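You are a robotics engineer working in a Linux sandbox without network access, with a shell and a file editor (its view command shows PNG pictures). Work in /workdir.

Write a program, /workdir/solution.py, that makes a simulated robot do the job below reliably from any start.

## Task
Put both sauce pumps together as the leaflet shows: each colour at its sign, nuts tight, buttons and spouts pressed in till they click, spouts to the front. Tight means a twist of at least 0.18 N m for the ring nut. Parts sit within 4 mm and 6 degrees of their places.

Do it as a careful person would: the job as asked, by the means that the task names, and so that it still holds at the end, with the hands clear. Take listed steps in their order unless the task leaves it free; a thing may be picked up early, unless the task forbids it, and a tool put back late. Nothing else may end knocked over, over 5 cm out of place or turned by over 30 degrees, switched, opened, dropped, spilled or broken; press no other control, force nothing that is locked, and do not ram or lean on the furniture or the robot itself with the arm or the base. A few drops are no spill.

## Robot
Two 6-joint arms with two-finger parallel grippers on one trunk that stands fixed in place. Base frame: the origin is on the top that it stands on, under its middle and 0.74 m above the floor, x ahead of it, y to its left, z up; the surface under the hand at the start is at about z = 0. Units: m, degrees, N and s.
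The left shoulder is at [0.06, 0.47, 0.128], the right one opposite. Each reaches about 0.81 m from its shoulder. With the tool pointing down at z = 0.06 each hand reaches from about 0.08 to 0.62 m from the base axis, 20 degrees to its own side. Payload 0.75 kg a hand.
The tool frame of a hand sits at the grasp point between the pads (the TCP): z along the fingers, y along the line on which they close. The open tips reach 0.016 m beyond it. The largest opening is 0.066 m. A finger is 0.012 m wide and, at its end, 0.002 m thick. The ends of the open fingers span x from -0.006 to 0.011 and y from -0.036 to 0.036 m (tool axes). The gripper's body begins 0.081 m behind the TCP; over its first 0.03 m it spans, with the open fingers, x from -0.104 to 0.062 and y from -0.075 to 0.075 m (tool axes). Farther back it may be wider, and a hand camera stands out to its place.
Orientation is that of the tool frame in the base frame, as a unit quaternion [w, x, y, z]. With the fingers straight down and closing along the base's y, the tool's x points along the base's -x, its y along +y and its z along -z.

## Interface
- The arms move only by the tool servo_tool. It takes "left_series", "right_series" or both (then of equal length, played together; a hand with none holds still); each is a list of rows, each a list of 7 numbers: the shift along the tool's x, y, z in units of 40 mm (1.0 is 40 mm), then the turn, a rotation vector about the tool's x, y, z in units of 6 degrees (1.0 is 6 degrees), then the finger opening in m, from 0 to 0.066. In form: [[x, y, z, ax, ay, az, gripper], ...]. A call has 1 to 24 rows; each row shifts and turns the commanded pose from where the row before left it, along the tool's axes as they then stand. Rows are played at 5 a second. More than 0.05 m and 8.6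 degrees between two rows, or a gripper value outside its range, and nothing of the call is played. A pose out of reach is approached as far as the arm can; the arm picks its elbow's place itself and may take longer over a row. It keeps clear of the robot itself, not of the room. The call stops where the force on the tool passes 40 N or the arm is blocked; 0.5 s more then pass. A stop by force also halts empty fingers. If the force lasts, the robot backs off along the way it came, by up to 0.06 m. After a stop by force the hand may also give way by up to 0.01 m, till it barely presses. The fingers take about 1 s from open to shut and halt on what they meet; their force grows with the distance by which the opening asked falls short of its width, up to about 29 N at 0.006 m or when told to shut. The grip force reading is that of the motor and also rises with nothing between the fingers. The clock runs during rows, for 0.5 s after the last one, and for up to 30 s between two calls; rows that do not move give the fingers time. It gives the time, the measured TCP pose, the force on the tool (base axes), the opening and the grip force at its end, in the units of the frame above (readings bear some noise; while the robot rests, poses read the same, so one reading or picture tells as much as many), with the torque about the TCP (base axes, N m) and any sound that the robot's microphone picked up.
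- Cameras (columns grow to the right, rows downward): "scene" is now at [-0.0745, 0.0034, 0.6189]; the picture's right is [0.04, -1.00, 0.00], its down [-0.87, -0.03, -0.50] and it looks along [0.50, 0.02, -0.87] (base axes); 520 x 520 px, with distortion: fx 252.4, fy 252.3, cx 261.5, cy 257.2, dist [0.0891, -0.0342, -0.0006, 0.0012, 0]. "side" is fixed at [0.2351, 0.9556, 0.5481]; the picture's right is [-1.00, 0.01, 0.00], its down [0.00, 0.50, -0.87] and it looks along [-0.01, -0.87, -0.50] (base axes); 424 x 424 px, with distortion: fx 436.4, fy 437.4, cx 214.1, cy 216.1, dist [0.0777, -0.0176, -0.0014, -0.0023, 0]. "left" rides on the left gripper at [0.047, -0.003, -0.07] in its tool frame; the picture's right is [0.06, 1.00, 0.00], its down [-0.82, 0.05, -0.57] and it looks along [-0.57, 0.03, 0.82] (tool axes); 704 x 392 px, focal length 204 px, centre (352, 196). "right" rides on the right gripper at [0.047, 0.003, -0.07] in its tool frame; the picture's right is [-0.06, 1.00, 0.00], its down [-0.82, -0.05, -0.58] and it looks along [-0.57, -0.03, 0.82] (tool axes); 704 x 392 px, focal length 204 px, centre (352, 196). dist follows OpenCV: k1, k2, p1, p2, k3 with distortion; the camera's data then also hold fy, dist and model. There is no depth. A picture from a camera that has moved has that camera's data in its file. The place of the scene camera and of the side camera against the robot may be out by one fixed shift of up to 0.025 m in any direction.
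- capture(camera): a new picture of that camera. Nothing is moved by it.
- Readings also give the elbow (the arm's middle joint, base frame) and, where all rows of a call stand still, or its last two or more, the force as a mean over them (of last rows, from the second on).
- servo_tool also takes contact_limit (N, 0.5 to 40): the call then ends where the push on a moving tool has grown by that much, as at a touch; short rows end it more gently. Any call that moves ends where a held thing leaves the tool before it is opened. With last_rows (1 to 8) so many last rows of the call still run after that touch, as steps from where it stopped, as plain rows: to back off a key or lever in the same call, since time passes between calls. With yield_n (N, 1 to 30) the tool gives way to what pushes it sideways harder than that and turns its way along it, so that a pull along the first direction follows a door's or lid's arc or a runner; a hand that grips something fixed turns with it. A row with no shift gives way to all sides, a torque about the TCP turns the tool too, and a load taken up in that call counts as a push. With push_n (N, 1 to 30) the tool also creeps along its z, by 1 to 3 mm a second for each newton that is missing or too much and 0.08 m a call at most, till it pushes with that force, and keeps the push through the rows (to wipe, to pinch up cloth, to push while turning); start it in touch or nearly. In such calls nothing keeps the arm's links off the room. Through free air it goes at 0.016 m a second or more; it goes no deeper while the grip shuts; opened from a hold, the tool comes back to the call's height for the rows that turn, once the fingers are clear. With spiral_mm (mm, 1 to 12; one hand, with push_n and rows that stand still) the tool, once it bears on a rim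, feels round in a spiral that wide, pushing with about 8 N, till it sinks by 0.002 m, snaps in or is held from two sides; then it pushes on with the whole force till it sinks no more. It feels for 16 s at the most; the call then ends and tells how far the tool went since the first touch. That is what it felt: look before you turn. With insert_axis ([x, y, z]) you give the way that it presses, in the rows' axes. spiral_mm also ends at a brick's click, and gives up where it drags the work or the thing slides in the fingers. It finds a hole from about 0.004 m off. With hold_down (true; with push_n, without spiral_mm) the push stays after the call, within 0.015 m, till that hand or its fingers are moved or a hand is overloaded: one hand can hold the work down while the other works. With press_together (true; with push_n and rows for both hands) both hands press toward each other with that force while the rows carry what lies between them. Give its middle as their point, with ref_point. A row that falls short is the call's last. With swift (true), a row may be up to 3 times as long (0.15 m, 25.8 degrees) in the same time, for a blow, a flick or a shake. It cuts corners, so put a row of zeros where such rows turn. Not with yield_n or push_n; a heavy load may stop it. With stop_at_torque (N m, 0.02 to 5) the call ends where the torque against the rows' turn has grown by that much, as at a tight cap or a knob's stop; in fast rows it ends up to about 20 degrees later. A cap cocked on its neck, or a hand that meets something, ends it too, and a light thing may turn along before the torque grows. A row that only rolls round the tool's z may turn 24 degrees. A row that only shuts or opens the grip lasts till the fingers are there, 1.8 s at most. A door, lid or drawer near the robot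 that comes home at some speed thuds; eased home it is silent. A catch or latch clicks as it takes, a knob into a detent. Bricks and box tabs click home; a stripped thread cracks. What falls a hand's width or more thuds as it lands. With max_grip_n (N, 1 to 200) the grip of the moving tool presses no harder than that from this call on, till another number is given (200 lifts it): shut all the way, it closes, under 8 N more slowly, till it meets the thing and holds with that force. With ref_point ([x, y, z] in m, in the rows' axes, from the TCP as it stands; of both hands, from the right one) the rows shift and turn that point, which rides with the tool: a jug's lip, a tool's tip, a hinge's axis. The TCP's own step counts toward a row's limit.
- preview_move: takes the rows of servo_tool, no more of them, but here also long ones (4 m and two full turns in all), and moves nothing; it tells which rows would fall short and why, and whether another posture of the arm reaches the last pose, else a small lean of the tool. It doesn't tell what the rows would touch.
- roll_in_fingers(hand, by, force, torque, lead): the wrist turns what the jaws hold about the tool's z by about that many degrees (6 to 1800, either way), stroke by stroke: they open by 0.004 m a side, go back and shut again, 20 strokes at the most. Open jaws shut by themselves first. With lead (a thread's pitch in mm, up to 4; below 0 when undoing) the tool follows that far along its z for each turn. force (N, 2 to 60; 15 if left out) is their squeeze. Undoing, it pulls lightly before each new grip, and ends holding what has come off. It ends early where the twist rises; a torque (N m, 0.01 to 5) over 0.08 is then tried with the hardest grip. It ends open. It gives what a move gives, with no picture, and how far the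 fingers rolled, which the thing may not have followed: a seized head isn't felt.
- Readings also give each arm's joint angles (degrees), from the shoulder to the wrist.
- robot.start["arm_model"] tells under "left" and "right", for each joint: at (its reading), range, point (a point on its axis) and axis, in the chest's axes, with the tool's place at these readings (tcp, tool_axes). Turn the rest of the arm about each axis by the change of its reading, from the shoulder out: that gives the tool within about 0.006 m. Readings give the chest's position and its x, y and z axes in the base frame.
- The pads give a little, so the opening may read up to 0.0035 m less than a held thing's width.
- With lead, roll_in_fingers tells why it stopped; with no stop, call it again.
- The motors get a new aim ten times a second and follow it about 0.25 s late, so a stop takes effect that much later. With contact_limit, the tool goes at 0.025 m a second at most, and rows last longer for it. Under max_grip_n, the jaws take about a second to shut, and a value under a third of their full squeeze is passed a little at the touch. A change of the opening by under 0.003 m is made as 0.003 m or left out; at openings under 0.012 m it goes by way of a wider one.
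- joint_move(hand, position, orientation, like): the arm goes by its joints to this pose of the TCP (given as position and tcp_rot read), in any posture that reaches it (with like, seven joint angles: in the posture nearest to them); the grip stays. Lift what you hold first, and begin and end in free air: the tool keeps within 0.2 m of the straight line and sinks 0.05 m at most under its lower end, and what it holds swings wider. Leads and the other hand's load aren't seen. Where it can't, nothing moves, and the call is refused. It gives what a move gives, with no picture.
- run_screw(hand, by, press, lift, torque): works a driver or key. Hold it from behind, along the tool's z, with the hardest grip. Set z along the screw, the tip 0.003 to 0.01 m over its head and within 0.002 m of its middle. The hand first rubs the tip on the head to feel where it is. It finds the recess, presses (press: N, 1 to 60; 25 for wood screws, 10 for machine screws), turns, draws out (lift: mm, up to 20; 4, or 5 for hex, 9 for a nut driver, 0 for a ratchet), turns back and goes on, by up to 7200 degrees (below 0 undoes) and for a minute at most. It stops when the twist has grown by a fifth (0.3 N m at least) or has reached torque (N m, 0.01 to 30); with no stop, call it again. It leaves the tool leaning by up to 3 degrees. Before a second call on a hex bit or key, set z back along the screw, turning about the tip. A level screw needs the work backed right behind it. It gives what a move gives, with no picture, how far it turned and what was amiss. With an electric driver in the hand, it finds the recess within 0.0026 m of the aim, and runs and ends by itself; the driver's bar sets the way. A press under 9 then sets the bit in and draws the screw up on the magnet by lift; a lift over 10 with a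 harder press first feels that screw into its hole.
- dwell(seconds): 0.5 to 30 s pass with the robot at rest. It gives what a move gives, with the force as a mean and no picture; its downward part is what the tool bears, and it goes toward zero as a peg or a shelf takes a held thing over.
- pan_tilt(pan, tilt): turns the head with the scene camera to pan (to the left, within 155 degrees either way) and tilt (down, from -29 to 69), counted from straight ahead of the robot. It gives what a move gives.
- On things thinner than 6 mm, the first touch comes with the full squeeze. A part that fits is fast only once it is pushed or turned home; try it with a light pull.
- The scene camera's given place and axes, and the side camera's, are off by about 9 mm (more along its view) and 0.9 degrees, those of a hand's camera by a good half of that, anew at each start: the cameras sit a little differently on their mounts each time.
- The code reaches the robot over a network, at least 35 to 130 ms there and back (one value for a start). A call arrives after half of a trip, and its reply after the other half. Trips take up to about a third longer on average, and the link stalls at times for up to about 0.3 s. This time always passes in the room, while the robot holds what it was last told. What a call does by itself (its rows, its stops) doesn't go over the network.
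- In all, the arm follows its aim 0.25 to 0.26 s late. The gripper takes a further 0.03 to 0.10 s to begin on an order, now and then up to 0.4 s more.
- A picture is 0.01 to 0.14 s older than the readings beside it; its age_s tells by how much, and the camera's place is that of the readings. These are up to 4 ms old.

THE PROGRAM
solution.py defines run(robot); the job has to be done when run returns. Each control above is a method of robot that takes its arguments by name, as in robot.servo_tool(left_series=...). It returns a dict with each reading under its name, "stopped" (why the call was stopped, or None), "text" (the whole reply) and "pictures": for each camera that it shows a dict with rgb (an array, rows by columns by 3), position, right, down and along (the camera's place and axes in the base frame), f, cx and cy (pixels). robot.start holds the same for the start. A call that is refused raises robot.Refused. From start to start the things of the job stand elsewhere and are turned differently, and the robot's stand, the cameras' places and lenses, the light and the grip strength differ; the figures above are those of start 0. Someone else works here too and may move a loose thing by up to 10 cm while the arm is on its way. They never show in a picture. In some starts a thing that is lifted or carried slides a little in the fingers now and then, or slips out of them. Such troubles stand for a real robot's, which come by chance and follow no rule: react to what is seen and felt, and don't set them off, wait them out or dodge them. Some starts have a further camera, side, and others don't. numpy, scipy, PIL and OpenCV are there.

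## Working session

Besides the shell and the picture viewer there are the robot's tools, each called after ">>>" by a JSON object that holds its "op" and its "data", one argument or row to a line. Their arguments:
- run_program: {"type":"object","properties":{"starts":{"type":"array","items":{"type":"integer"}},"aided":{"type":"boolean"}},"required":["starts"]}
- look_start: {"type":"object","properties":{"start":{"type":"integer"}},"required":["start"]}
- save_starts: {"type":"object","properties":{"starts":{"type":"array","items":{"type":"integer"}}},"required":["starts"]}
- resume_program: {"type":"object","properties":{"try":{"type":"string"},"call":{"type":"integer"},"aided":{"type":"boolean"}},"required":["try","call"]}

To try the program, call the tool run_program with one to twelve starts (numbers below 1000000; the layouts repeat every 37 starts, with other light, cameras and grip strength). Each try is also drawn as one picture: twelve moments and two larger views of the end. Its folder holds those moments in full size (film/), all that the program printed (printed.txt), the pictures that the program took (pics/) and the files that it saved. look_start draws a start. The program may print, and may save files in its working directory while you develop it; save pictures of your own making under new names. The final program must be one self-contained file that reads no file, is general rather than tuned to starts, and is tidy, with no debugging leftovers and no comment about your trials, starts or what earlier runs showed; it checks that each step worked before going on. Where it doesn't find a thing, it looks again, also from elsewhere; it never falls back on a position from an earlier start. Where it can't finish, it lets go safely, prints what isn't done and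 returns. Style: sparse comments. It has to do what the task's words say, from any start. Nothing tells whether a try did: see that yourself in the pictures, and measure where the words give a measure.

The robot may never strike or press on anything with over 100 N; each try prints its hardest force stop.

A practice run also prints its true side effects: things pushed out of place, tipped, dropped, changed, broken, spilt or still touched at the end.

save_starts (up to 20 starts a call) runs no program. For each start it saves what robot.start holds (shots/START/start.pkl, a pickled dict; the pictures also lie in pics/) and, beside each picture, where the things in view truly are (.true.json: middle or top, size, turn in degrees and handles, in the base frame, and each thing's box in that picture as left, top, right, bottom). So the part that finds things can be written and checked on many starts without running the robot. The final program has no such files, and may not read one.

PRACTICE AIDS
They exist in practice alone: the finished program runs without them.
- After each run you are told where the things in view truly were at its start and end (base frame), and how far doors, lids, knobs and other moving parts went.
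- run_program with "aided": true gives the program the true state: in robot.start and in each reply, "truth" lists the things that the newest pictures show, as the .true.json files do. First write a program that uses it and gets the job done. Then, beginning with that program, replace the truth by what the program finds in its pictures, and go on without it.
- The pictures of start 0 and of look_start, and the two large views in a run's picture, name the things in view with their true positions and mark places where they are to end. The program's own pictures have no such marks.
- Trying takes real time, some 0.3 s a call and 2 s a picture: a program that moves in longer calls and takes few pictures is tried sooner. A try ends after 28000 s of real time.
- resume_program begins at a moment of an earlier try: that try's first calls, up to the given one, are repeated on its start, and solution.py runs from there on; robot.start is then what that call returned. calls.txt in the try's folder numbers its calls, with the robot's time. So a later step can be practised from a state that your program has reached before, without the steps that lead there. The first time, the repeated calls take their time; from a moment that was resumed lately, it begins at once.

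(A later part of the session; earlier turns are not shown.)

```bash
cd /workdir && cat src/g_arm.py src/h_plan.py
```

```text
# ---------------------------------------------------------------- arms

def finger_spheres():
    """x, distance outward from the pad, z and radius, in mm."""
    spheres = [(x, 18, -66, 16) for x in (-13, 3, 19)]
    for z in (15, 11, 7, 2, -4, -11, -19, -28, -39, -51):
        t = (16 - z) / 54
        r, low, high = 1.5 + 8.5 * t, -2.5 - 19 * t, 10 + 16 * t
        spheres += [(x, 1 + 14.5 * t, z, r) for x in np.linspace(low + r, high - r, 3)]
    return np.array(spheres) / 1000


FINGER_SPHERES = finger_spheres()
BODY_SPHERES = np.array([*((x, y, -88, 19) for x in (-11, 11) for y in np.linspace(-66, 66, 7)), (50, 0, -84, 17),
                         (32, 0, -100, 18), (-88, -12, -122, 30), (-88, 12, -122, 30), (-52, 0, -122, 28),
                         (0, 0, -125, 42), (0, 0, -160, 42), (0, 0, -200, 50)]) / 1000
PAD = np.array([0.0035, 0.0, 0.010])
FRICTION_LAG = rad([0.15, 0.6, 0.45, 0.2, 0.25, 0.2])
RELUCTANCE = np.array([0.2, 1.0, 1.0, 0.05, 0.05, 0.1])
REST = rad([15, -25, 90, 0, 110, 0])


def eased(rows):
    """Shares of a way for about so many rows, with shorter ones at both ends."""
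    steps = np.r_[0.5, np.ones(int(np.ceil(max(rows - 1.3, 0)))), 0.5, 0.3] if rows > 1 else np.ones(1)
    return np.cumsum(steps) / steps.sum()


def clearances(middles, radii, blocks):
    """The gap between each set of spheres and each block, up to 0.05 m."""
    gaps = np.full((len(middles), len(blocks)), 0.05)
    low, high = middles.min((0, 1)), middles.max((0, 1))
    groups = np.array_split(np.arange(len(radii)), max(len(radii) // 24, 1))
    centres = np.stack([middles[:, g].mean(1) for g in groups], 1)
    reach = np.stack([(norm(middles[:, g] - centres[:, i, None], axis=2) + radii[g]).max(1) for i, g in enumerate(groups)], 1)
    for k, block in enumerate(blocks):
        near = block.distance(centres) - reach < 0.03
        for i in np.flatnonzero(near.any(0)):
            rows, g = np.flatnonzero(near[:, i]), groups[i]
            gaps[rows, k] = np.minimum(gaps[rows, k], (block.distance(middles[rows[:, None], g]) - radii[g]).min(1))
    return gaps


class Arm:
    """One arm, moved in true coordinates; the joints' sag and friction are allowed for."""

    def __init__(self, rig, name):
        self.rig, self.name, self.side = rig, name, SIDE[name]
        self.errors = np.zeros(15)
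        self.opening, self.held, self.grasped = OPEN, None, None
        self.aim, self.rows, self.view = None, 0, None

    def reading(self, key):
        return np.array(self.rig.reply[f'{self.name}_{key}'], float)

    def told_pose(self):
        return self.reading('position'), Rotation.from_quat(np.roll(self.reading('tcp_rot'), -1)).as_matrix()

    def told_joints(self):
        """The joint readings, sharpened by the finer reading of the TCP."""
        q = rad(self.reading('joint angles')[[0, 1, 3, 4, 5, 6]])
        (p, R), (p0, R0) = self.told_pose(), forward(self.side, q)[:2]
        J = self.jacobian(q, np.zeros(3))
        A = np.vstack([J[:3] * 8, J[3:], np.eye(6)])
        return q + np.linalg.lstsq(A, np.r_[(p - p0) * 8, turn_of(R @ R0.T), np.zeros(6)], rcond=None)[0]

    def jacobian(self, q, point):
        p, R = forward(self.side, q + 1e-6 * np.eye(7, 6))[:2]
        p = p + R @ point
        return np.c_[p[:6] - p[6], turn_of(R[:6] @ R[6].T)].T / 1e-6

    @property
    def q(self):
        return self.told_joints() + self.errors[:6]

    def pose_at(self, q):
        p, R = forward(self.side, q)[:2]
        return p + self.errors[12:], R

    @property
    def pose(self):
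        return self.pose_at(self.q)

    def at(self, point):
        p, R = self.pose
        return p + R @ point

    @property
    def width(self):
        return float(self.reading('grip_width'))

    def solve(self, p, R, slack=0.0):
        return inverse(self.side, p - self.errors[12:], R, slack)

    def spheres(self, q, opening, load=None):
        """Middles and radii of spheres that cover the arm, and the points of a load, at many joint positions."""
        p, R, elbow, wrist = forward(self.side, q)
        fingers = FINGER_SPHERES + [0, opening / 2, 0, 0]
        hand = np.vstack([fingers, fingers * [1, -1, 1, 1], BODY_SPHERES])
        if load is not None:
            hand = np.vstack([np.c_[load, np.full(len(load), 0.001)], hand])
        along = np.linspace(0.2, 1, 5)[:, None]
        middles = np.hstack([p[:, None] + hand[:, :3] @ np.swapaxes(R, 1, 2), wrist[:, None] + along * (elbow - wrist)[:, None]])
        return middles + self.errors[12:], np.r_[hand[:, 3], 0.045, 0.045, 0.045, 0.045, 0.055]

    def blocks(self, q):
        p, R, elbow, wrist = forward(self.side, q)
        return [Block(p + R @ [-0.02, 0, -0.11], [0.09, 0.085, 0.13], R),
                Block((elbow + wrist) / 2, [0.045, 0.19], swing(UP, unit(wrist - elbow)))]

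    def command(self, q, way):
        """What the motors have to be told to bring the joints to q, moving the given ways."""
        upper, fore, hand = np.sin([q[1] + 0.196, q[1] + q[2], q[1] + q[2] + q[4]])
        sag = rad([0, 1.05 * upper + 0.76 * fore + 0.3 * hand - 0.15, 0.42 * fore + 0.3 * hand, 0, 0, 0])
        return q - self.errors[:6] - sag + way * (FRICTION_LAG + [0, 0.45, 0.3, 0, 0, 0] * np.abs(sag))

    def anchor(self):
        """Makes the commanded pose known again, as is needed after a stop or after many rows. For free air only."""
        q = self.command(self.q, 0)
        p, R = forward(self.side, q)[:2]
        self.rig.call('joint_move', hand=self.name, position=p.tolist(), like=np.insert(deg(q), 2, 0).tolist(),
                      orientation=np.roll(Rotation.from_matrix(R).as_quat(), 1).tolist())
        self.aim, self.rows = (p, R), 0

    def servo(self, rows, **options):
        return self.rig.call('servo_tool', **{self.name + '_series': rows}, **options)['stopped']

    def play(self, commands, **options):
        rows = []
        for q in commands:
            (p0, R0), (p1, R1) = self.aim, forward(self.side, q)[:2]
            w = turn_of(R0.T @ R1)
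            n = int(max(norm(p1 - p0) / 0.048, norm(w) / rad(8.4))) + 1
            for k in range(n):
                shift = (R0 @ turn(w * k / n)).T @ (p1 - p0) / n
                rows.append([*(shift / 0.04).tolist(), *(deg(w) / n / 6).tolist(), float(self.opening)])
            self.aim = p1, R1
        self.rows += len(rows)
        for i in range(0, len(rows), 24):
            stopped = self.servo(rows[i:i + 24], **options)
            if stopped:
                self.aim, self.rows = self.told_pose(), np.inf
                return stopped
        return None

    def follow(self, path, way=0, **options):
        """Moves through joint positions, one a row, and comes to rest with the joints unloaded."""
        commands = []
        for q, step in zip(path, np.diff(np.vstack([self.q, path]), axis=0)):
            way = np.where(np.abs(step) > rad(0.03), np.sign(step), way)
            commands.append(self.command(q, way))
        return self.play(commands + [commands[-1]] * 2 + [self.command(path[-1], 0)], **options)

    def sweep(self, corners, speed=0.04):
        """A path through these joint positions, easing in and out."""
        corners = np.vstack([self.q, corners])
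        fine = np.vstack([corners[0], *(np.linspace(a, b, 9)[1:] for a, b in zip(corners, corners[1:]))])
        p, R = forward(self.side, fine)[:2]
        turned = norm(turn_of(R[1:] @ np.swapaxes(R[:-1], 1, 2)), axis=1)
        rows = np.r_[0, np.cumsum(np.maximum(norm(np.diff(p, axis=0), axis=1), turned / 3.3) + 1e-9)] / speed
        return np.array([np.interp(eased(rows[-1]) * rows[-1], rows, joint) for joint in fine.T]).T

    def line(self, p, R, speed=0.012):
        p0, R0 = self.pose
        w = turn_of(R @ R0.T)
        s = eased(max(norm(p - p0) / speed, norm(w) / (speed * 4)))[:, None]
        path = self.solve(p0 + (p - p0) * s, turn(w * s) @ R0, 2 * SLACK)
        if np.isnan(path).any() or np.abs(np.diff(np.vstack([self.q, path]), axis=0)).max() > 0.5:
            raise NoWay('out of reach')
        return path

    def glide(self, p, R, speed=0.012, **options):
        return self.follow(self.line(p, R, speed), **options)

    def raised(self, q, rise):
        """Joint positions with the hand raised by the shoulder alone, which keeps its aim better than a straight move."""
        reach = norm((forward(self.side, q)[0] - shoulder(self.side))[..., :2], axis=-1, keepdims=True)
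        return q - np.eye(6)[1] * rise / reach

    def steered(self, q, point, goal):
        """Joint positions near q that put a point of the tool at goal, with the elbow and the turntable left as they are."""
        q, joints = q.copy(), [1, 3, 4]
        for _ in range(3):
            p, R = self.pose_at(q)
            q[joints] += np.linalg.solve(self.jacobian(q, point)[:3, joints], goal - p - R @ point)
        return q

    def steer(self, point, goal, speed=0.003):
        """A short straight move of a point of the tool."""
        q, start = self.q, self.at(point)
        return self.follow([self.steered(q, point, start + share * (goal - start)) for share in eased(norm(goal - start) / speed)])

    def lift(self, rise):
        p, R = self.pose
        try:
            path = self.line(p + rise * UP, R)
        except NoWay:
            path = self.raised(self.q, rise * eased(rise / 0.012)[:, None])
        self.follow(path)

    def hone(self, point, goal, R, within, rise=0.002):
        """Brings a point of the tool onto goal by small steps, mostly of the light joints."""
        if self.rows == np.inf:
            self.anchor()
        for tries in range(11):
            q, (p, now) = self.q, self.pose
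            miss, patience = goal - p - now @ point, 1 + 0.1 * tries
            if tries == 10 or norm(miss[:2]) < within * patience and abs(miss[2]) < rise * patience:
                return miss
            far, high = norm(miss[:2]) > 0.004, abs(miss[2]) > rise * patience
            joints = np.array([1, far or high, far, 1, 1, 1])
            care = np.r_[1, 1, 1 if far or high else 0.02, [0.03 if far else 0.004] * 3]
            A = np.vstack([self.jacobian(q, point) * care[:, None] * joints,
                           np.diag(RELUCTANCE) * (0.01 if far else [0.3, 0.01, 1, 0.3, 0.3, 0.3])])
            self.follow([q + np.linalg.lstsq(A, np.r_[np.r_[miss, turn_of(R @ now.T)] * care, np.zeros(6)], rcond=None)[0]])

    def roll(self, goal, pivot, sink=0.0, step=rad(8), **options):
        """Turns the last joint as far as in goal while the pads stay on an upright axis through pivot."""
        q, shares = self.q, np.linspace(0, 1, int(abs(goal - self.q)[5] / step) + 2)[1:]
        path = [self.steered(q + (goal - q) * s, PAD, pivot - sink * s * UP) for s in shares]
        return self.follow(path, np.eye(6)[1] * (sink > 0), **options)

    def grip(self, opening, force=200):
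        self.opening = opening
        self.servo([[0.0] * 6 + [float(opening)]] * 2, max_grip_n=force)

    def look(self):
        picture = self.rig.call('capture', camera=self.name)['pictures'][self.name]
        self.view = View(picture, self.side, self.told_joints(), self.width, self.errors)
        return self.view

    def foreseen(self, q):
        """The last view as if it had been taken at other joint positions, to tell what would show from there."""
        view = copy.copy(self.view)
        view.q = q - self.errors[:6]
        view.place(self.errors)
        return view

    def route(self, goal, blocks):
        """Corners of a clear way through joint space."""
        start, dice = self.q, np.random.default_rng(0)
        load, gape = self.held and self.held.at(self.held.shape.cloud), max(self.opening, self.width)
        ends = clearances(*self.spheres(np.array([start, goal]), gape, load), blocks).min(0)
        shares, best = np.linspace(0, 1, 9)[1:, None], None
        for spread in (0, 0.5, 1, 1, 2, 2):
            n = 24 if spread else 1
            corners = start + (goal - start) * np.sort(dice.choice([0, 0.1, 0.5, 0.9, 1], (n, 2, 1)), 1)
            corners += spread * rad(dice.normal([0, -10, -4, 0, 6, 0], [5, 6, 9, 8, 9, 4], (n, 1, 6)) * dice.uniform(0.3, 1.3, (n, 2, 1)))
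            corners = np.clip(corners, JOINT_LOW, JOINT_HIGH) if spread else start + (goal - start) * np.array([[[1], [2]]]) / 3
            stops = np.hstack([np.tile(start, (n, 1, 1)), corners, np.tile(goal, (n, 1, 1))])
            steps = np.diff(stops, axis=1)
            path = (stops[:, :-1, None] + steps[:, :, None] * shares).reshape(-1, 6)
            gaps = clearances(*self.spheres(path, gape, load), blocks).reshape(n, -1, len(blocks))
            lack = np.maximum(np.minimum(ends - 0.002, 0.025) - gaps, 0).max((1, 2))
            cost = norm(steps * [1, 1, 1, 0.3, 0.4, 0.2], axis=2).sum(1) + 100 * lack
            k = cost.argmin()
            if best is None or cost[k] < best[0]:
                best = cost[k], lack[k], stops[k, 1:], (gaps[k] - np.minimum(ends - 0.003, 0.004)).min()
            if best[1] < 0.003:
                break
        if best[3] < 0:
            raise NoWay('no clear way')
        return best[2]

    def travel(self, goal, blocks):
        if self.rows > 100:
            self.anchor()
        if self.follow(self.sweep(self.route(goal, blocks), 0.03 if self.held else 0.04)):
            raise Trouble('the arm was stopped on its way')


class Rig:
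    def __init__(self, robot):
        self.robot, self.reply = robot, robot.start
        self.arms = [Arm(self, name) for name in SIDE]
        self.clicks = 0

    def call(self, tool, **arguments):
        try:
            reply = getattr(self.robot, tool)(**arguments)
        except self.robot.Refused as refusal:
            raise Trouble(f'{tool} was refused: {refusal}') from None
        self.clicks += any(sound in str(reply.get('heard')) for sound in ('snap', 'click'))
        if 'clock' in reply:
            self.reply = reply
        return reply


# x, y, z of the TCP, then yaw, pitch and lean of the left hand; the right one mirrors them.
SURVEY = [(0.30, 0.20, 0.30, -10, 15, 0), (0.44, 0.15, 0.25, -65, 5, 12), (0.37, 0.12, 0.25, -50, 10, 12),
          (0.25, 0.07, 0.25, -25, 10, -12), (0.15, 0.16, 0.25, -85, -5, 0), (0.19, 0.24, 0.25, -150, -5, 0),
          (0.13, 0.19, 0.22, -10, 0, 4), (0.25, 0.16, 0.22, -70, 35, 15),
          (0.30, 0.25, 0.26, -115, 0, -10), (0.28, 0.30, 0.21, -50, -15, 0), (0.39, 0.27, 0.23, 15, -5, -18),
          (0.37, 0.33, 0.22, -25, 30, -15), (0.41, 0.41, 0.25, -20, 0, -5), (0.38, 0.41, 0.24, 50, 5, 0),
          (0.32, 0.38, 0.27, 85, -5, 10), (0.20, 0.29, 0.23, 35, 0, -10), (0.29, 0.43, 0.25, 15, -10, 0)]


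def survey_joints(side, dice=None):
    places = np.array(SURVEY)
    if dice:
        places += dice.uniform(-1, 1, places.shape) * [0.03, 0.03, 0.01, 20, 8, 8] + [0, 0, 0.01, 0, 0, 0]
    return [inverse(side, np.array([x, side * y, z]), hand_down(side * yaw, pitch, side * lean)) for x, y, z, yaw, pitch, lean in places]


# ---------------------------------------------------------------- planning

# Height on the part at which the pads take it, and its width there.
GRIPS = {'barrel': (0.083, 0.038), 'ball': (0.0, 0.016), 'spring': (0.035, 0.026), 'plunger': (0.045, 0.010),
         'nut': (0.015, 0.052), 'button': (0.016, 0.038), 'spout': (0.038, 0.010)}
PITCHES = np.array([0, 8, 15, 22, 30, 37, 44, 50, 57, 63, 76, 90, 104])
PITCHES = np.r_[PITCHES, -PITCHES[1:]]
YAWS = np.arange(0, 360, 7.5)
HOVER, HEADROOM, STROKE = 0.005, 0.022, rad(138)


def grip_point(thing):
    height, width = GRIPS[thing.kind.sort]
    if thing.kind.name == 'ball' or not upright(thing):
        return thing.at(min(height, 0.034) * UP) + (0.002 if width < 0.02 else 0) * UP
    return thing.at(height * UP)


def open_for(thing, play=0.018):
    return min(GRIPS[thing.kind.sort][1] + play, OPEN)


def combined(*values):
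    return [a.ravel() for a in np.meshgrid(*values)]


def strain(q):
    """Grows as the joints near their limits."""
    return np.exp(-np.minimum(q - JOINT_LOW, JOINT_HIGH - q) / rad(5)).sum(-1)


def appraise(arm, stages, opening, blocks, load=None, margin=0.0):
    """The cost of having the arm pass through stages of joint positions; a load counts at the last of them."""
    q = np.array(stages)
    fine = np.isfinite(q).all((0, 2)) & (np.abs(np.diff(q, axis=0)) < 0.6).all((0, 2))
    cost = np.where(fine, strain(q).max(0) + (q[0, :, 5] ** 2 + q[0, :, 3] ** 2) / 40, np.inf)
    for k, stage in enumerate(q):
        left = np.flatnonzero(np.isfinite(cost))
        if len(left):
            gaps = clearances(*arm.spheres(stage[left], opening, load if k == len(q) - 1 else None), blocks) - margin
            cost[left] += np.where(gaps.min(1) > -0.002, 2 * np.exp(-gaps / np.where(gaps > 0, 0.004, 0.0015)).sum(1), np.inf)
    return cost


def takes(arm, thing, blocks):
    """The best ways to take a thing, one for each angle against its axis: cost, hand position and axes."""
    ball, turns_freely = thing.kind.name == 'ball', thing.shape.round and upright(thing)
    yaw, pitch, off = combined(YAWS if turns_freely or ball else [0.0, 180.0], PITCHES, [0, -0.0025, 0.0025] if ball else [0])
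    R = (np.eye(3) if ball else thing.R) @ hand_down(yaw, pitch)
    pitch, off, R = (values[R[:, 2, 2] < -0.5] for values in (pitch, off, R))
    p = grip_point(thing) - R @ PAD + off[:, None] * R[:, :, 0]
    stages = [arm.solve(p + rise * UP, R) for rise in (0, 0.02, 0.04)]
    cost = appraise(arm, stages + [arm.raised(stages[-1], 0.025)], open_for(thing), blocks)
    cost += 2 * (1 + R[:, 2, 2]) + 600 * np.abs(off)
    if not thing.shape.round:
        cost += 1.5 * (R[:, :, 0] @ thing.R[:, 0] > 0)
    groups = pitch if turns_freely or ball else np.arange(len(pitch))
    best = [np.flatnonzero(groups == g)[cost[groups == g].argmin()] for g in np.unique(groups)]
    return [(cost[k], p[k], R[k]) for k in sorted(best, key=cost.__getitem__) if np.isfinite(cost[k])]


class Seat:
    """Where a part is to go: a point of a base, and the heights over it at which the part's origin comes in,
    is let go and rests. axes are the ways in which it may be turned there; rod is a plunger that it goes onto."""

    def __init__(self, base, point, heights, axes=rz(rad(YAWS)), colour=None, rod=None):
        self.base, self.point, self.heights, self.axes, self.colour, self.rod = base, point, heights, axes, colour, rod

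    @property
    def entry(self):
        middle = self.base.at(self.point)
        return np.r_[(self.rod.at(PLUNGER.height * UP) if self.rod else middle)[:2], middle[2] + self.heights[0]]

    release, home = (property(lambda self, k=k: self.base.at(self.point) + self.heights[k] * UP) for k in (1, 2))


def headroom(thing):
    return HEADROOM + (0.025 if thing.kind.name == 'nut' else 0)


def puts(arm, held, seat, blocks, slack=0.0):
    """The best way to put a held thing on a seat: cost and hand axes."""
    if held.kind.name == 'ball':
        R = hand_down(*combined(YAWS[::2], PITCHES[:10]))
    else:
        R = seat.axes @ held.R.T
    low, high = (arm.solve(origin - R @ held.p, R, slack) for origin in (seat.release, seat.entry + HOVER * UP))
    cost = appraise(arm, [low, high, arm.raised(high, headroom(held))], open_for(held, 0.008), blocks, held.at(held.shape.cloud))
    tilt = np.arccos(np.clip(-R[:, 2, 2], -1, 1))
    if seat.colour and held.kind.name != 'ball':
        cost += np.where(tilt < rad(46) + slack, (tilt / rad(30)) ** 2 * np.where(R[:, 2, 0] > 0, 2, 1), np.inf)
    else:
        cost += tilt ** 2
    return cost.min(), R[cost.argmin()]


def best_carry(arm, thing, ways, seat, blocks):
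    """Cost, hand position and axes for taking a thing so that it can be put on a seat."""
    best = np.inf, None, None
    for cost, p, R in ways:
        if cost < best[0]:
            best = min(best, (cost + puts(arm, thing.seen_from(p, R), seat, blocks)[0], p, R), key=lambda way: way[0])
    return best


def overhead(arm, eye, blocks):
    """Joint positions that have the hand's camera at eye with the spot below it in view."""
    yaw, pitch = combined(YAWS, [0, -8, -15, -22, -30, -40])
    R = hand_down(yaw, pitch)
    q = arm.solve(eye - R @ CAMERA, R)
    return q[np.argmin(appraise(arm, [q], OPEN, blocks, margin=0.018) + 0.1 * np.nan_to_num(norm(q - arm.q, axis=1)) - 0.03 * pitch)]


def vantages(arm, point, blocks, blockers):
    """Up to three joint positions from which the hand's camera sees a point from close by and from different sides."""
    R = hand_down(*combined(YAWS[::2], np.arange(-30, 61, 15)))
    eyes = point - 0.23 * R @ ry(rad(-12))[:, 2]
    p, chosen = eyes - R @ CAMERA, []
    q = arm.solve(p, R)
    cost = np.where(p[:, 2] > point[2] + 0.11, appraise(arm, [q], OPEN, blocks, margin=0.018), np.inf)
    for k in np.flatnonzero(np.isfinite(cost)):
        cost[k] += 9 * any(thing.hides(point[None], eyes[k])[0] for thing in blockers)
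    while len(chosen) < 3 and cost.min() < 8:
        chosen.append(q[cost.argmin()])
        cost += 9 * np.exp(-(norm(eyes - eyes[cost.argmin()], axis=1) / 0.07) ** 2)
    return chosen


def peeking(arm, q, seat, room, blocks):
    """Joint positions near q, with the wrist swung so that the held part does not hide its seat."""
    _, R, _, wrist = forward(arm.side, q)
    lean, pitch = combined([0, -10, 10], [0, -9, 9, -18, 18])
    R = R @ rx(rad(lean)) @ ry(rad(pitch))
    options = inverse(arm.side, wrist + HAND * R[..., 2], R, SLACK)
    cost = appraise(arm, [options], arm.width, blocks, arm.held.at(arm.held.shape.cloud), 0.015) + 0.04 * np.hypot(lean, pitch)
    for k in np.flatnonzero(np.isfinite(cost)):
        view, blockers = arm.foreseen(options[k]), [arm.held.carried_to(*arm.pose_at(options[k])), *room.fitted]
        points = room.stand.edges(view, blockers)[0]
        cost[k] += 3 * np.exp(-len(points) / 60) + 2 * np.exp(-(norm(points - seat.base.at(seat.point), axis=1) < 0.045).sum() / 30)
        if seat.rod:
            cost[k] += 2 * np.mean(~view.shows(seat.rod.at(circle(12) * 0.005 + PLUNGER.height * UP), blockers[:1]))
    return options[cost.argmin()] if np.isfinite(cost.min()) else q


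def free_roll(arm, q, blocks):
    """The ends of a stroke of the last joint, near its middle, in which the hand keeps clear."""
    for middle in rad(sorted(np.arange(-90, 91, 10), key=abs)):
        rolls = middle + STROKE * np.linspace(-0.5, 0.5, 12)
        if clearances(*arm.spheres(np.c_[np.tile(q[:5], (len(rolls), 1)), rolls], OPEN), blocks).min() > 0.015:
            return rolls[[0, -1]]
    raise NoWay('there is no room to turn')
```

```bash
cd /workdir && sed -n 1,290p src/i_job.py
```

```text
# ---------------------------------------------------------------- the job

STEPS = ('barrel', 'ball', 'spring', 'plunger', 'nut', 'twist', 'button', 'spout')
NECK_TOP, BARREL_TOP, SOCKET_TOP, ROD_TOP = 0.0153, 0.0273, 0.0133, 0.0593
NUT_ROOF, TIGHT_NUT, THREAD_PITCH, TIGHT_TWIST = 0.025, 0.0033, 0.003, 0.48
# Heights of a part's origin over the stand's plate: as it comes in, as it is let go, and at home.
HEIGHTS = {'barrel': (NECK_TOP, -0.055, -0.0647), 'ball': (BARREL_TOP + 0.007, BARREL_TOP + 0.012, -0.0527),
           'spring': (BARREL_TOP, BARREL_TOP - 0.022, -0.0547), 'plunger': (BARREL_TOP, 0.001, -0.0047),
           'nut': (ROD_TOP - NUT_ROOF, 0.0143, 0.0123), 'button': (ROD_TOP, 0.0483, 0.0483), 'spout': (SOCKET_TOP, 0.0, 0.0)}
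CLICKING = ('button', 'spout')
IN_SIGHT, STAND_CLOSE_BY = 0.3, 0.34
DETOUR = 6.0


class Job:
    def __init__(self, robot):
        self.rig = Rig(robot)
        self.arms = self.rig.arms
        self.pumps = {colour: {} for colour in Stand.NECKS}
        self.room, self.doubted, self.dice = None, [], np.random.default_rng(0)
        self.failures, self.stand_lost, self.stand_confirmed = 0, False, False

    # ------------------------------------------------------------ looking

    def survey(self):
        views = []
        for arm in self.arms:
            arm.anchor()
            arm.follow(arm.sweep([REST]))
        for arm in self.arms:
            for q in survey_joints(arm.side):
                arm.follow(arm.sweep([q]))
                views.append(arm.look())
            arm.follow(arm.sweep([REST]))
        errors, points = calibrate(views, match_features(views))
        for arm in self.arms:
            arm.errors = errors[arm.side]
        self.room = Room(views, points)
        self.find_parts(views)

    def find_parts(self, views):
        """Finds the loose parts. Any that the views leave in doubt are sought from close by."""
        room = self.room
        doubts = room.find_parts(views)
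        cells = grid([0.15, 0.32, 0.48], np.linspace(-0.52, 0.52, 7), [room.floor + 0.02]).reshape(-1, 3)
        cells = np.vstack([cells[gap(cells, room.fixed[-4:] + room.stand.blocks) > 0], room.stand.p + 0.02 * UP])
        seen = sum(view.shows(cells, room.blockers()) / norm(cells - view.C, axis=1) ** 2 for view in views)
        places = [(name, place) for rank in range(3) for name in doubts for place in doubts[name][rank:rank + 1]]
        for wanted, place in places + [(None, cell) for cell in cells[np.argsort(seen)]]:
            missing = [name for name in WANTED if room.missing(KINDS[name]) > 0]
            if wanted in missing or missing and not wanted:
                arm = self.arms[int(place[1] < 0)]
                close = self.look_from(arm, vantages(arm, place, self.blocks(arm), room.blockers()))
                for name in missing if len(close) > 1 else ():
                    room.look_for(KINDS[name], close, np.repeat(place[:2], 2) + [-0.12, 0.12] * 2)
                dbg('SEEK', wanted, place, len(close), missing)

    def look_from(self, arm, places):
        """Pictures from those of the joint positions that the empty hand can safely come to."""
        views, arm.opening = [], OPEN
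        for q in places:
            if np.isfinite(q).all() and clearances(*arm.spheres(q[None], OPEN), self.blocks(arm)).min() > 0.015:
                with contextlib.suppress(NoWay):
                    self.go(arm, q)
                    views.append(arm.look())
        return views

    def look_around(self):
        """Looks over the table anew, from other places each time."""
        free = [arm for arm in self.arms if not arm.held]
        views = [v for arm in free for v in self.look_from(arm, survey_joints(arm.side, self.dice))]
        before = self.room.surveyed_stand
        self.room.find_stand_again(views)
        self.stand_lost, self.stand_confirmed = False, self.stand_lost and norm(self.room.stand.p - before.p) < 0.005
        if free == self.arms:
            self.find_parts(views)
        dbg('LOOKED', len(views), {k: self.room.missing(KINDS[k]) for k in WANTED if self.room.missing(KINDS[k])})

    def check_stand(self, view, near, blockers=()):
        """Fits the stand to a close picture, which also makes up for the arm's remaining error at this place."""
        room, stand = self.room, self.room.surveyed_stand
        blockers = [*blockers, *room.fitted]
        guesses = [stand.copy(), shifted(stand, [view], blockers, flat_shifts(0.012))]
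        for guess in guesses:
            fit(guess, [view], blockers, [0.002, 0.002, 0.0005, 1e-5, 1e-5, 0.004], (0.002, 0.001, 0.0005, 0.0003), pivot=near)
            guess.score = edge_score(guess, [view], blockers)[0]
        count = len(stand.edges(view, blockers)[0])
        if count < 40:
            dbg('  stand hidden', count)
            return
        best = guesses[int(guesses[1].score > guesses[0].score + 0.03)]
        dbg('  stand moved', (best.at((near - stand.p) @ stand.R) - near) * 1000, '%.1f' % deg(turn_of(best.R @ stand.R.T)[2]), 'score %.2f n %d' % (best.score, count));show(view, best)
        if best.score * (count + 40) / (count + 10) > STAND_CLOSE_BY:
            room.move_stand(best)
        elif not self.stand_confirmed:
            self.stand_lost = True
            raise Trouble('the stand is not where it was')

    def relocate(self, thing, view):
        """Fits a loose part to a close picture. Returns how far it is from where it was thought to be."""
        blockers, shifts = self.room.blockers(thing), flat_shifts(0.024)
        scores = close_score(thing, view, blockers, shifts) - 4 * norm(shifts, axis=1)
        best = polished(thing.copy(shifts[scores.argmax()]), view, blockers, STANDING)
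        dbg('  relocate', (best.p - thing.p) * 1000, 'score %.2f' % best.score);show(view, best)
        if best.score < IN_SIGHT:
            if any(norm(thing.p - p) < 0.006 for p in self.doubted):
                return 0.0
            self.doubted.append(thing.p)
            raise Trouble(f'the {thing.kind.name} is not where it was')
        moved, thing.p, thing.R = norm(best.p - thing.p), best.p, best.R
        return moved

    def inspect(self, arm, view=None, rise=0.001):
        """Measures how the part sits in the fingers. Returns whether it has slid or swung."""
        self.check_hold(arm)
        if arm.held.kind.name == 'ball':
            return False
        view, before, (p, R) = view or arm.look(), self.in_room(arm), arm.pose
        grasped = arm.grasped.carried_to(p, R)
        now = in_fingers([grasped] + [before] * int(displaced(before, grasped)), view, arm.at(PAD), R[:, 1], rise)
        moved = displaced(now, before)
        dbg('  in hand' + ' MOVED' * int(moved), (now.seen_from(p, R).p - arm.grasped.p) * 1000, deg(turn_of(R.T @ now.R @ arm.grasped.R.T)), 'score %.2f' % now.score, 'width %.1f' % (arm.width * 1000), dev_error(self, now));show(view, now)
        arm.held = now.seen_from(p, R)
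        return moved

    def seat_views(self, arm, thing):
        if thing.kind.name in SUNK:
            neck = np.r_[thing.p[:2], self.room.stand.p[2]]
            for each, height in itertools.product((arm, self.other(arm)), (0.14, 0.17)):
                yield from self.look_from(each, [overhead(each, neck + height * UP, self.blocks(each))])
        else:
            yield arm.look()
            for q in vantages(arm, thing.middle, self.blocks(arm), []):
                yield from self.look_from(arm, [q])

    def is_seated(self, arm, thing):
        for view in self.seat_views(arm, thing):
            self.check_stand(view, thing.p)
            score = seated_score(thing, view, self.room.blockers(thing))
            dbg('  seated', thing.kind.name, '%.2f' % score);show(view, thing, label='seated');dev_seated(self, thing, view)
            if score > 1:
                return True
        return False

    # ------------------------------------------------------------ moving

    def other(self, arm):
        return self.arms[arm is self.arms[0]]

    def blocks(self, arm, without=None):
        return self.room.blocks(without) + self.other(arm).blocks(REST)

    def go(self, arm, q):
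        if np.isnan(q).any():
            raise NoWay('out of reach')
        if np.abs(self.other(arm).q - REST).max() > 0.15:
            self.other(arm).travel(REST, self.room.blocks() + arm.blocks(arm.q))
        arm.travel(q, self.blocks(arm))

    def in_room(self, arm):
        return arm.held.carried_to(*arm.pose)

    def check_hold(self, arm):
        if arm.width < 0.5 * GRIPS[arm.held.kind.sort][1]:
            name, arm.held = arm.held.kind.name, None
            raise Trouble(f'the {name} has left the fingers')

    def take(self, arm, thing, p, R):
        dbg('take', arm.name, thing.kind.name, 'tilt %.0f' % between(R[:, 2], -UP), thing.p, 'lying' * (not upright(thing)))
        wanted = thing.seen_from(p, R)
        arm.opening = open_for(thing)
        self.go(arm, arm.raised(arm.solve(p + 0.04 * UP, R), 0.025))
        if self.relocate(thing, arm.look()) > 0.006:
            return
        R, doubted = thing.R @ wanted.R.T, any(norm(thing.p - p) < 0.006 for p in self.doubted)
        p = thing.p - R @ wanted.p
        arm.glide(p + 0.04 * UP, R)
        arm.hone(PAD, p + R @ PAD + 0.04 * UP, R, 0.002, 0.005)
        if arm.glide(p + 0.003 * UP, R, 0.008):
            raise Trouble(f'something is in the way to the {thing.kind.name}')
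        miss = arm.hone(PAD, p + R @ PAD, R, 0.001, 0.0015)
        arm.grip(0.0)
        dbg('  miss', miss * 1000, 'width %.1f' % (arm.width * 1000), dev_error(self, thing))
        if abs(arm.width + 0.0015 - GRIPS[thing.kind.sort][1]) > 0.0045:
            self.room.vacant += [(thing.kind.name, thing.at(thing.kind.core))] * (arm.width < 0.003 and doubted)
            arm.grip(open_for(thing))
            raise Trouble(f'the fingers have missed the {thing.kind.name}')
        p, R = arm.pose
        held, point = thing.seen_from(p, R), (grip_point(thing) - p) @ R
        held = held.copy(point * [0, -1, 0])
        if thing.kind.name != 'ball':
            held = held.turned(swing(held.R[:, 2], unit(held.R[:, 2] * [1, 0, 1])), point * [1, 0, 1])
            held = polished(held.carried_to(p, R), arm.look(), [], STANDING, pivot=arm.at(PAD))
            held.pattern = coil_pattern(held, arm.view, UNMOVED)[0] if thing.kind.name == 'spring' else None
            held = held.seen_from(p, R)
        arm.held = arm.grasped = held
        self.room.loose.remove(thing)
        arm.glide(p + 0.04 * UP, R, 0.006)
        self.inspect(arm)

    def offer(self, arm, seat):
        """Brings the held part over its seat and looks at both. Returns the hand's axes for going on."""
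        for _ in range(3):
            cost, R = puts(arm, arm.held, seat, self.blocks(arm), SLACK)
            if not np.isfinite(cost):
                raise Trouble('the seat is out of reach')
            q = arm.raised(arm.solve(seat.entry + HOVER * UP - R @ arm.held.p, R, SLACK), headroom(arm.held))
            self.go(arm, peeking(arm, q, seat, self.room, self.blocks(arm)) if seat.base is self.room.stand else q)
            view, before = arm.look(), seat.entry
            moved = self.inspect(arm, view)
            if seat.base is self.room.stand:
                self.check_stand(view, seat.entry, [self.in_room(arm)])
            if not moved and norm(seat.entry - before) < 0.006:
                break
        if seat.rod:
            blockers = [self.in_room(arm)] + self.room.blockers(seat.rod)
            fit(seat.rod, [view], blockers, np.r_[0.0003, 0.0003, 0.0002, rad([2, 2, 0.1])])
            dbg('  rod', (seat.entry - seat.home)[:2] * 1000, 'score %.2f' % edge_score(seat.rod, [view], blockers)[0]);show(view, seat.rod)
        return R

    def level(self, arm, seat, R):
        """The hand's axes near R that turn the held part as its seat wants it."""
        if arm.held.kind.name == 'ball':
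            return R
        options = seat.axes @ arm.held.R.T
        return options[np.einsum('nij,ij->n', options, R).argmax()]

    def line_up(self, arm, seat, R, nudge):
        """Holds the part just over its seat, so that the mouth that goes in first is in line."""
        mouth = NUT_ROOF * UP * (arm.held.kind.name == 'nut' and seat.rod is not None)
        goal = seat.entry + nudge + HOVER * UP
        for tries in range(5):
            R = self.level(arm, seat, R)
            if norm(self.in_room(arm).p - goal) > 0.008 or norm(turn_of(R @ arm.pose[1].T)) > rad(3.5):
                q = arm.solve(goal - R @ arm.held.p, R, 2 * SLACK)
                if np.isnan(q).any():
                    raise Trouble('the seat is out of reach')
                rise = np.clip(self.in_room(arm).p[2] - goal[2], 0.004, headroom(arm.held) - 0.012)
                arm.follow(arm.sweep([arm.raised(q, rise), q], 0.008))
            miss = arm.hone(arm.held.at(mouth), goal + mouth, R, 0.0006, 0.0025)
            dbg('  hone', miss * 1000, 'lean %.1f' % between(self.in_room(arm).R[:, 2], UP))
            moved = self.inspect(arm, rise=0.009 if tries else 0.001)
            if not moved and norm((self.in_room(arm).at(mouth) - goal)[:2]) < 0.001 + 0.0003 * tries:
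                return R
        raise Trouble('the part does not stay put in the fingers')

    def lower(self, arm, height):
        """Lowers the held part straight down. Returns how far over that height it has come to rest."""
        arm.steer(arm.held.p, np.r_[self.in_room(arm).p[:2], height])
        return self.in_room(arm).p[2] - height

    def sink(self, arm, seat, R):
        """Lowers a part that is lined up. Returns whether it has gone in."""
        gate, sort = seat.entry[2], arm.held.kind.sort
        short = self.lower(arm, gate - 0.008)
        if 0.003 < short < 0.0075:
            short = self.lower(arm, gate - 0.012) - 0.004
        if sort != 'spring':
            self.inspect(arm, rise=0.009)
        dbg('  sunk', (self.in_room(arm).p - seat.entry) * 1000, arm.reading('contact_force'))
        if self.in_room(arm).p[2] > gate - 0.0035:
            return False
        if sort in CLICKING:
            return True
        if sort == 'nut':
            arm.hone(arm.held.p, np.r_[seat.release[:2], self.in_room(arm).p[2]], R, 0.0008, 0.004)
            self.lower(arm, seat.release[2])
        else:
            arm.glide(seat.release - R @ arm.held.p, R, 0.005)
        dbg('  down', (self.in_room(arm).p - seat.release) * 1000, arm.reading('contact_force'))
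        return self.in_room(arm).p[2] < seat.release[2] + 0.005

    def press(self, arm, clicks):
        """Presses the held part down till it clicks; each joint bears its share, so that the push is upright."""
        q = arm.q
        share = -arm.jacobian(q, arm.held.p)[2]
        for depth in np.arange(0.006, 0.045, 0.004):
            if self.rig.clicks > clicks and depth > 0.006:
                break
            stopped = arm.play([arm.command(q + depth * share / (share @ share), np.clip(8 * share, -1, 1))] * 2)
            dbg('  press %.0f' % (depth * 1000), self.in_room(arm).p * 1000, arm.reading('contact_force'), deg(arm.q - q))
            if stopped or arm.reading('contact_force')[2] > 36:
                break
        arm.follow([arm.q])
        return self.rig.clicks > clicks

    def enter(self, arm, seat):
        """Leads the held part into its seat."""
        R, sort, clicks = self.offer(arm, seat), arm.held.kind.sort, self.rig.clicks
        for nudge in (0 * UP, 0 * UP, *circle(4) * 0.0017):
```

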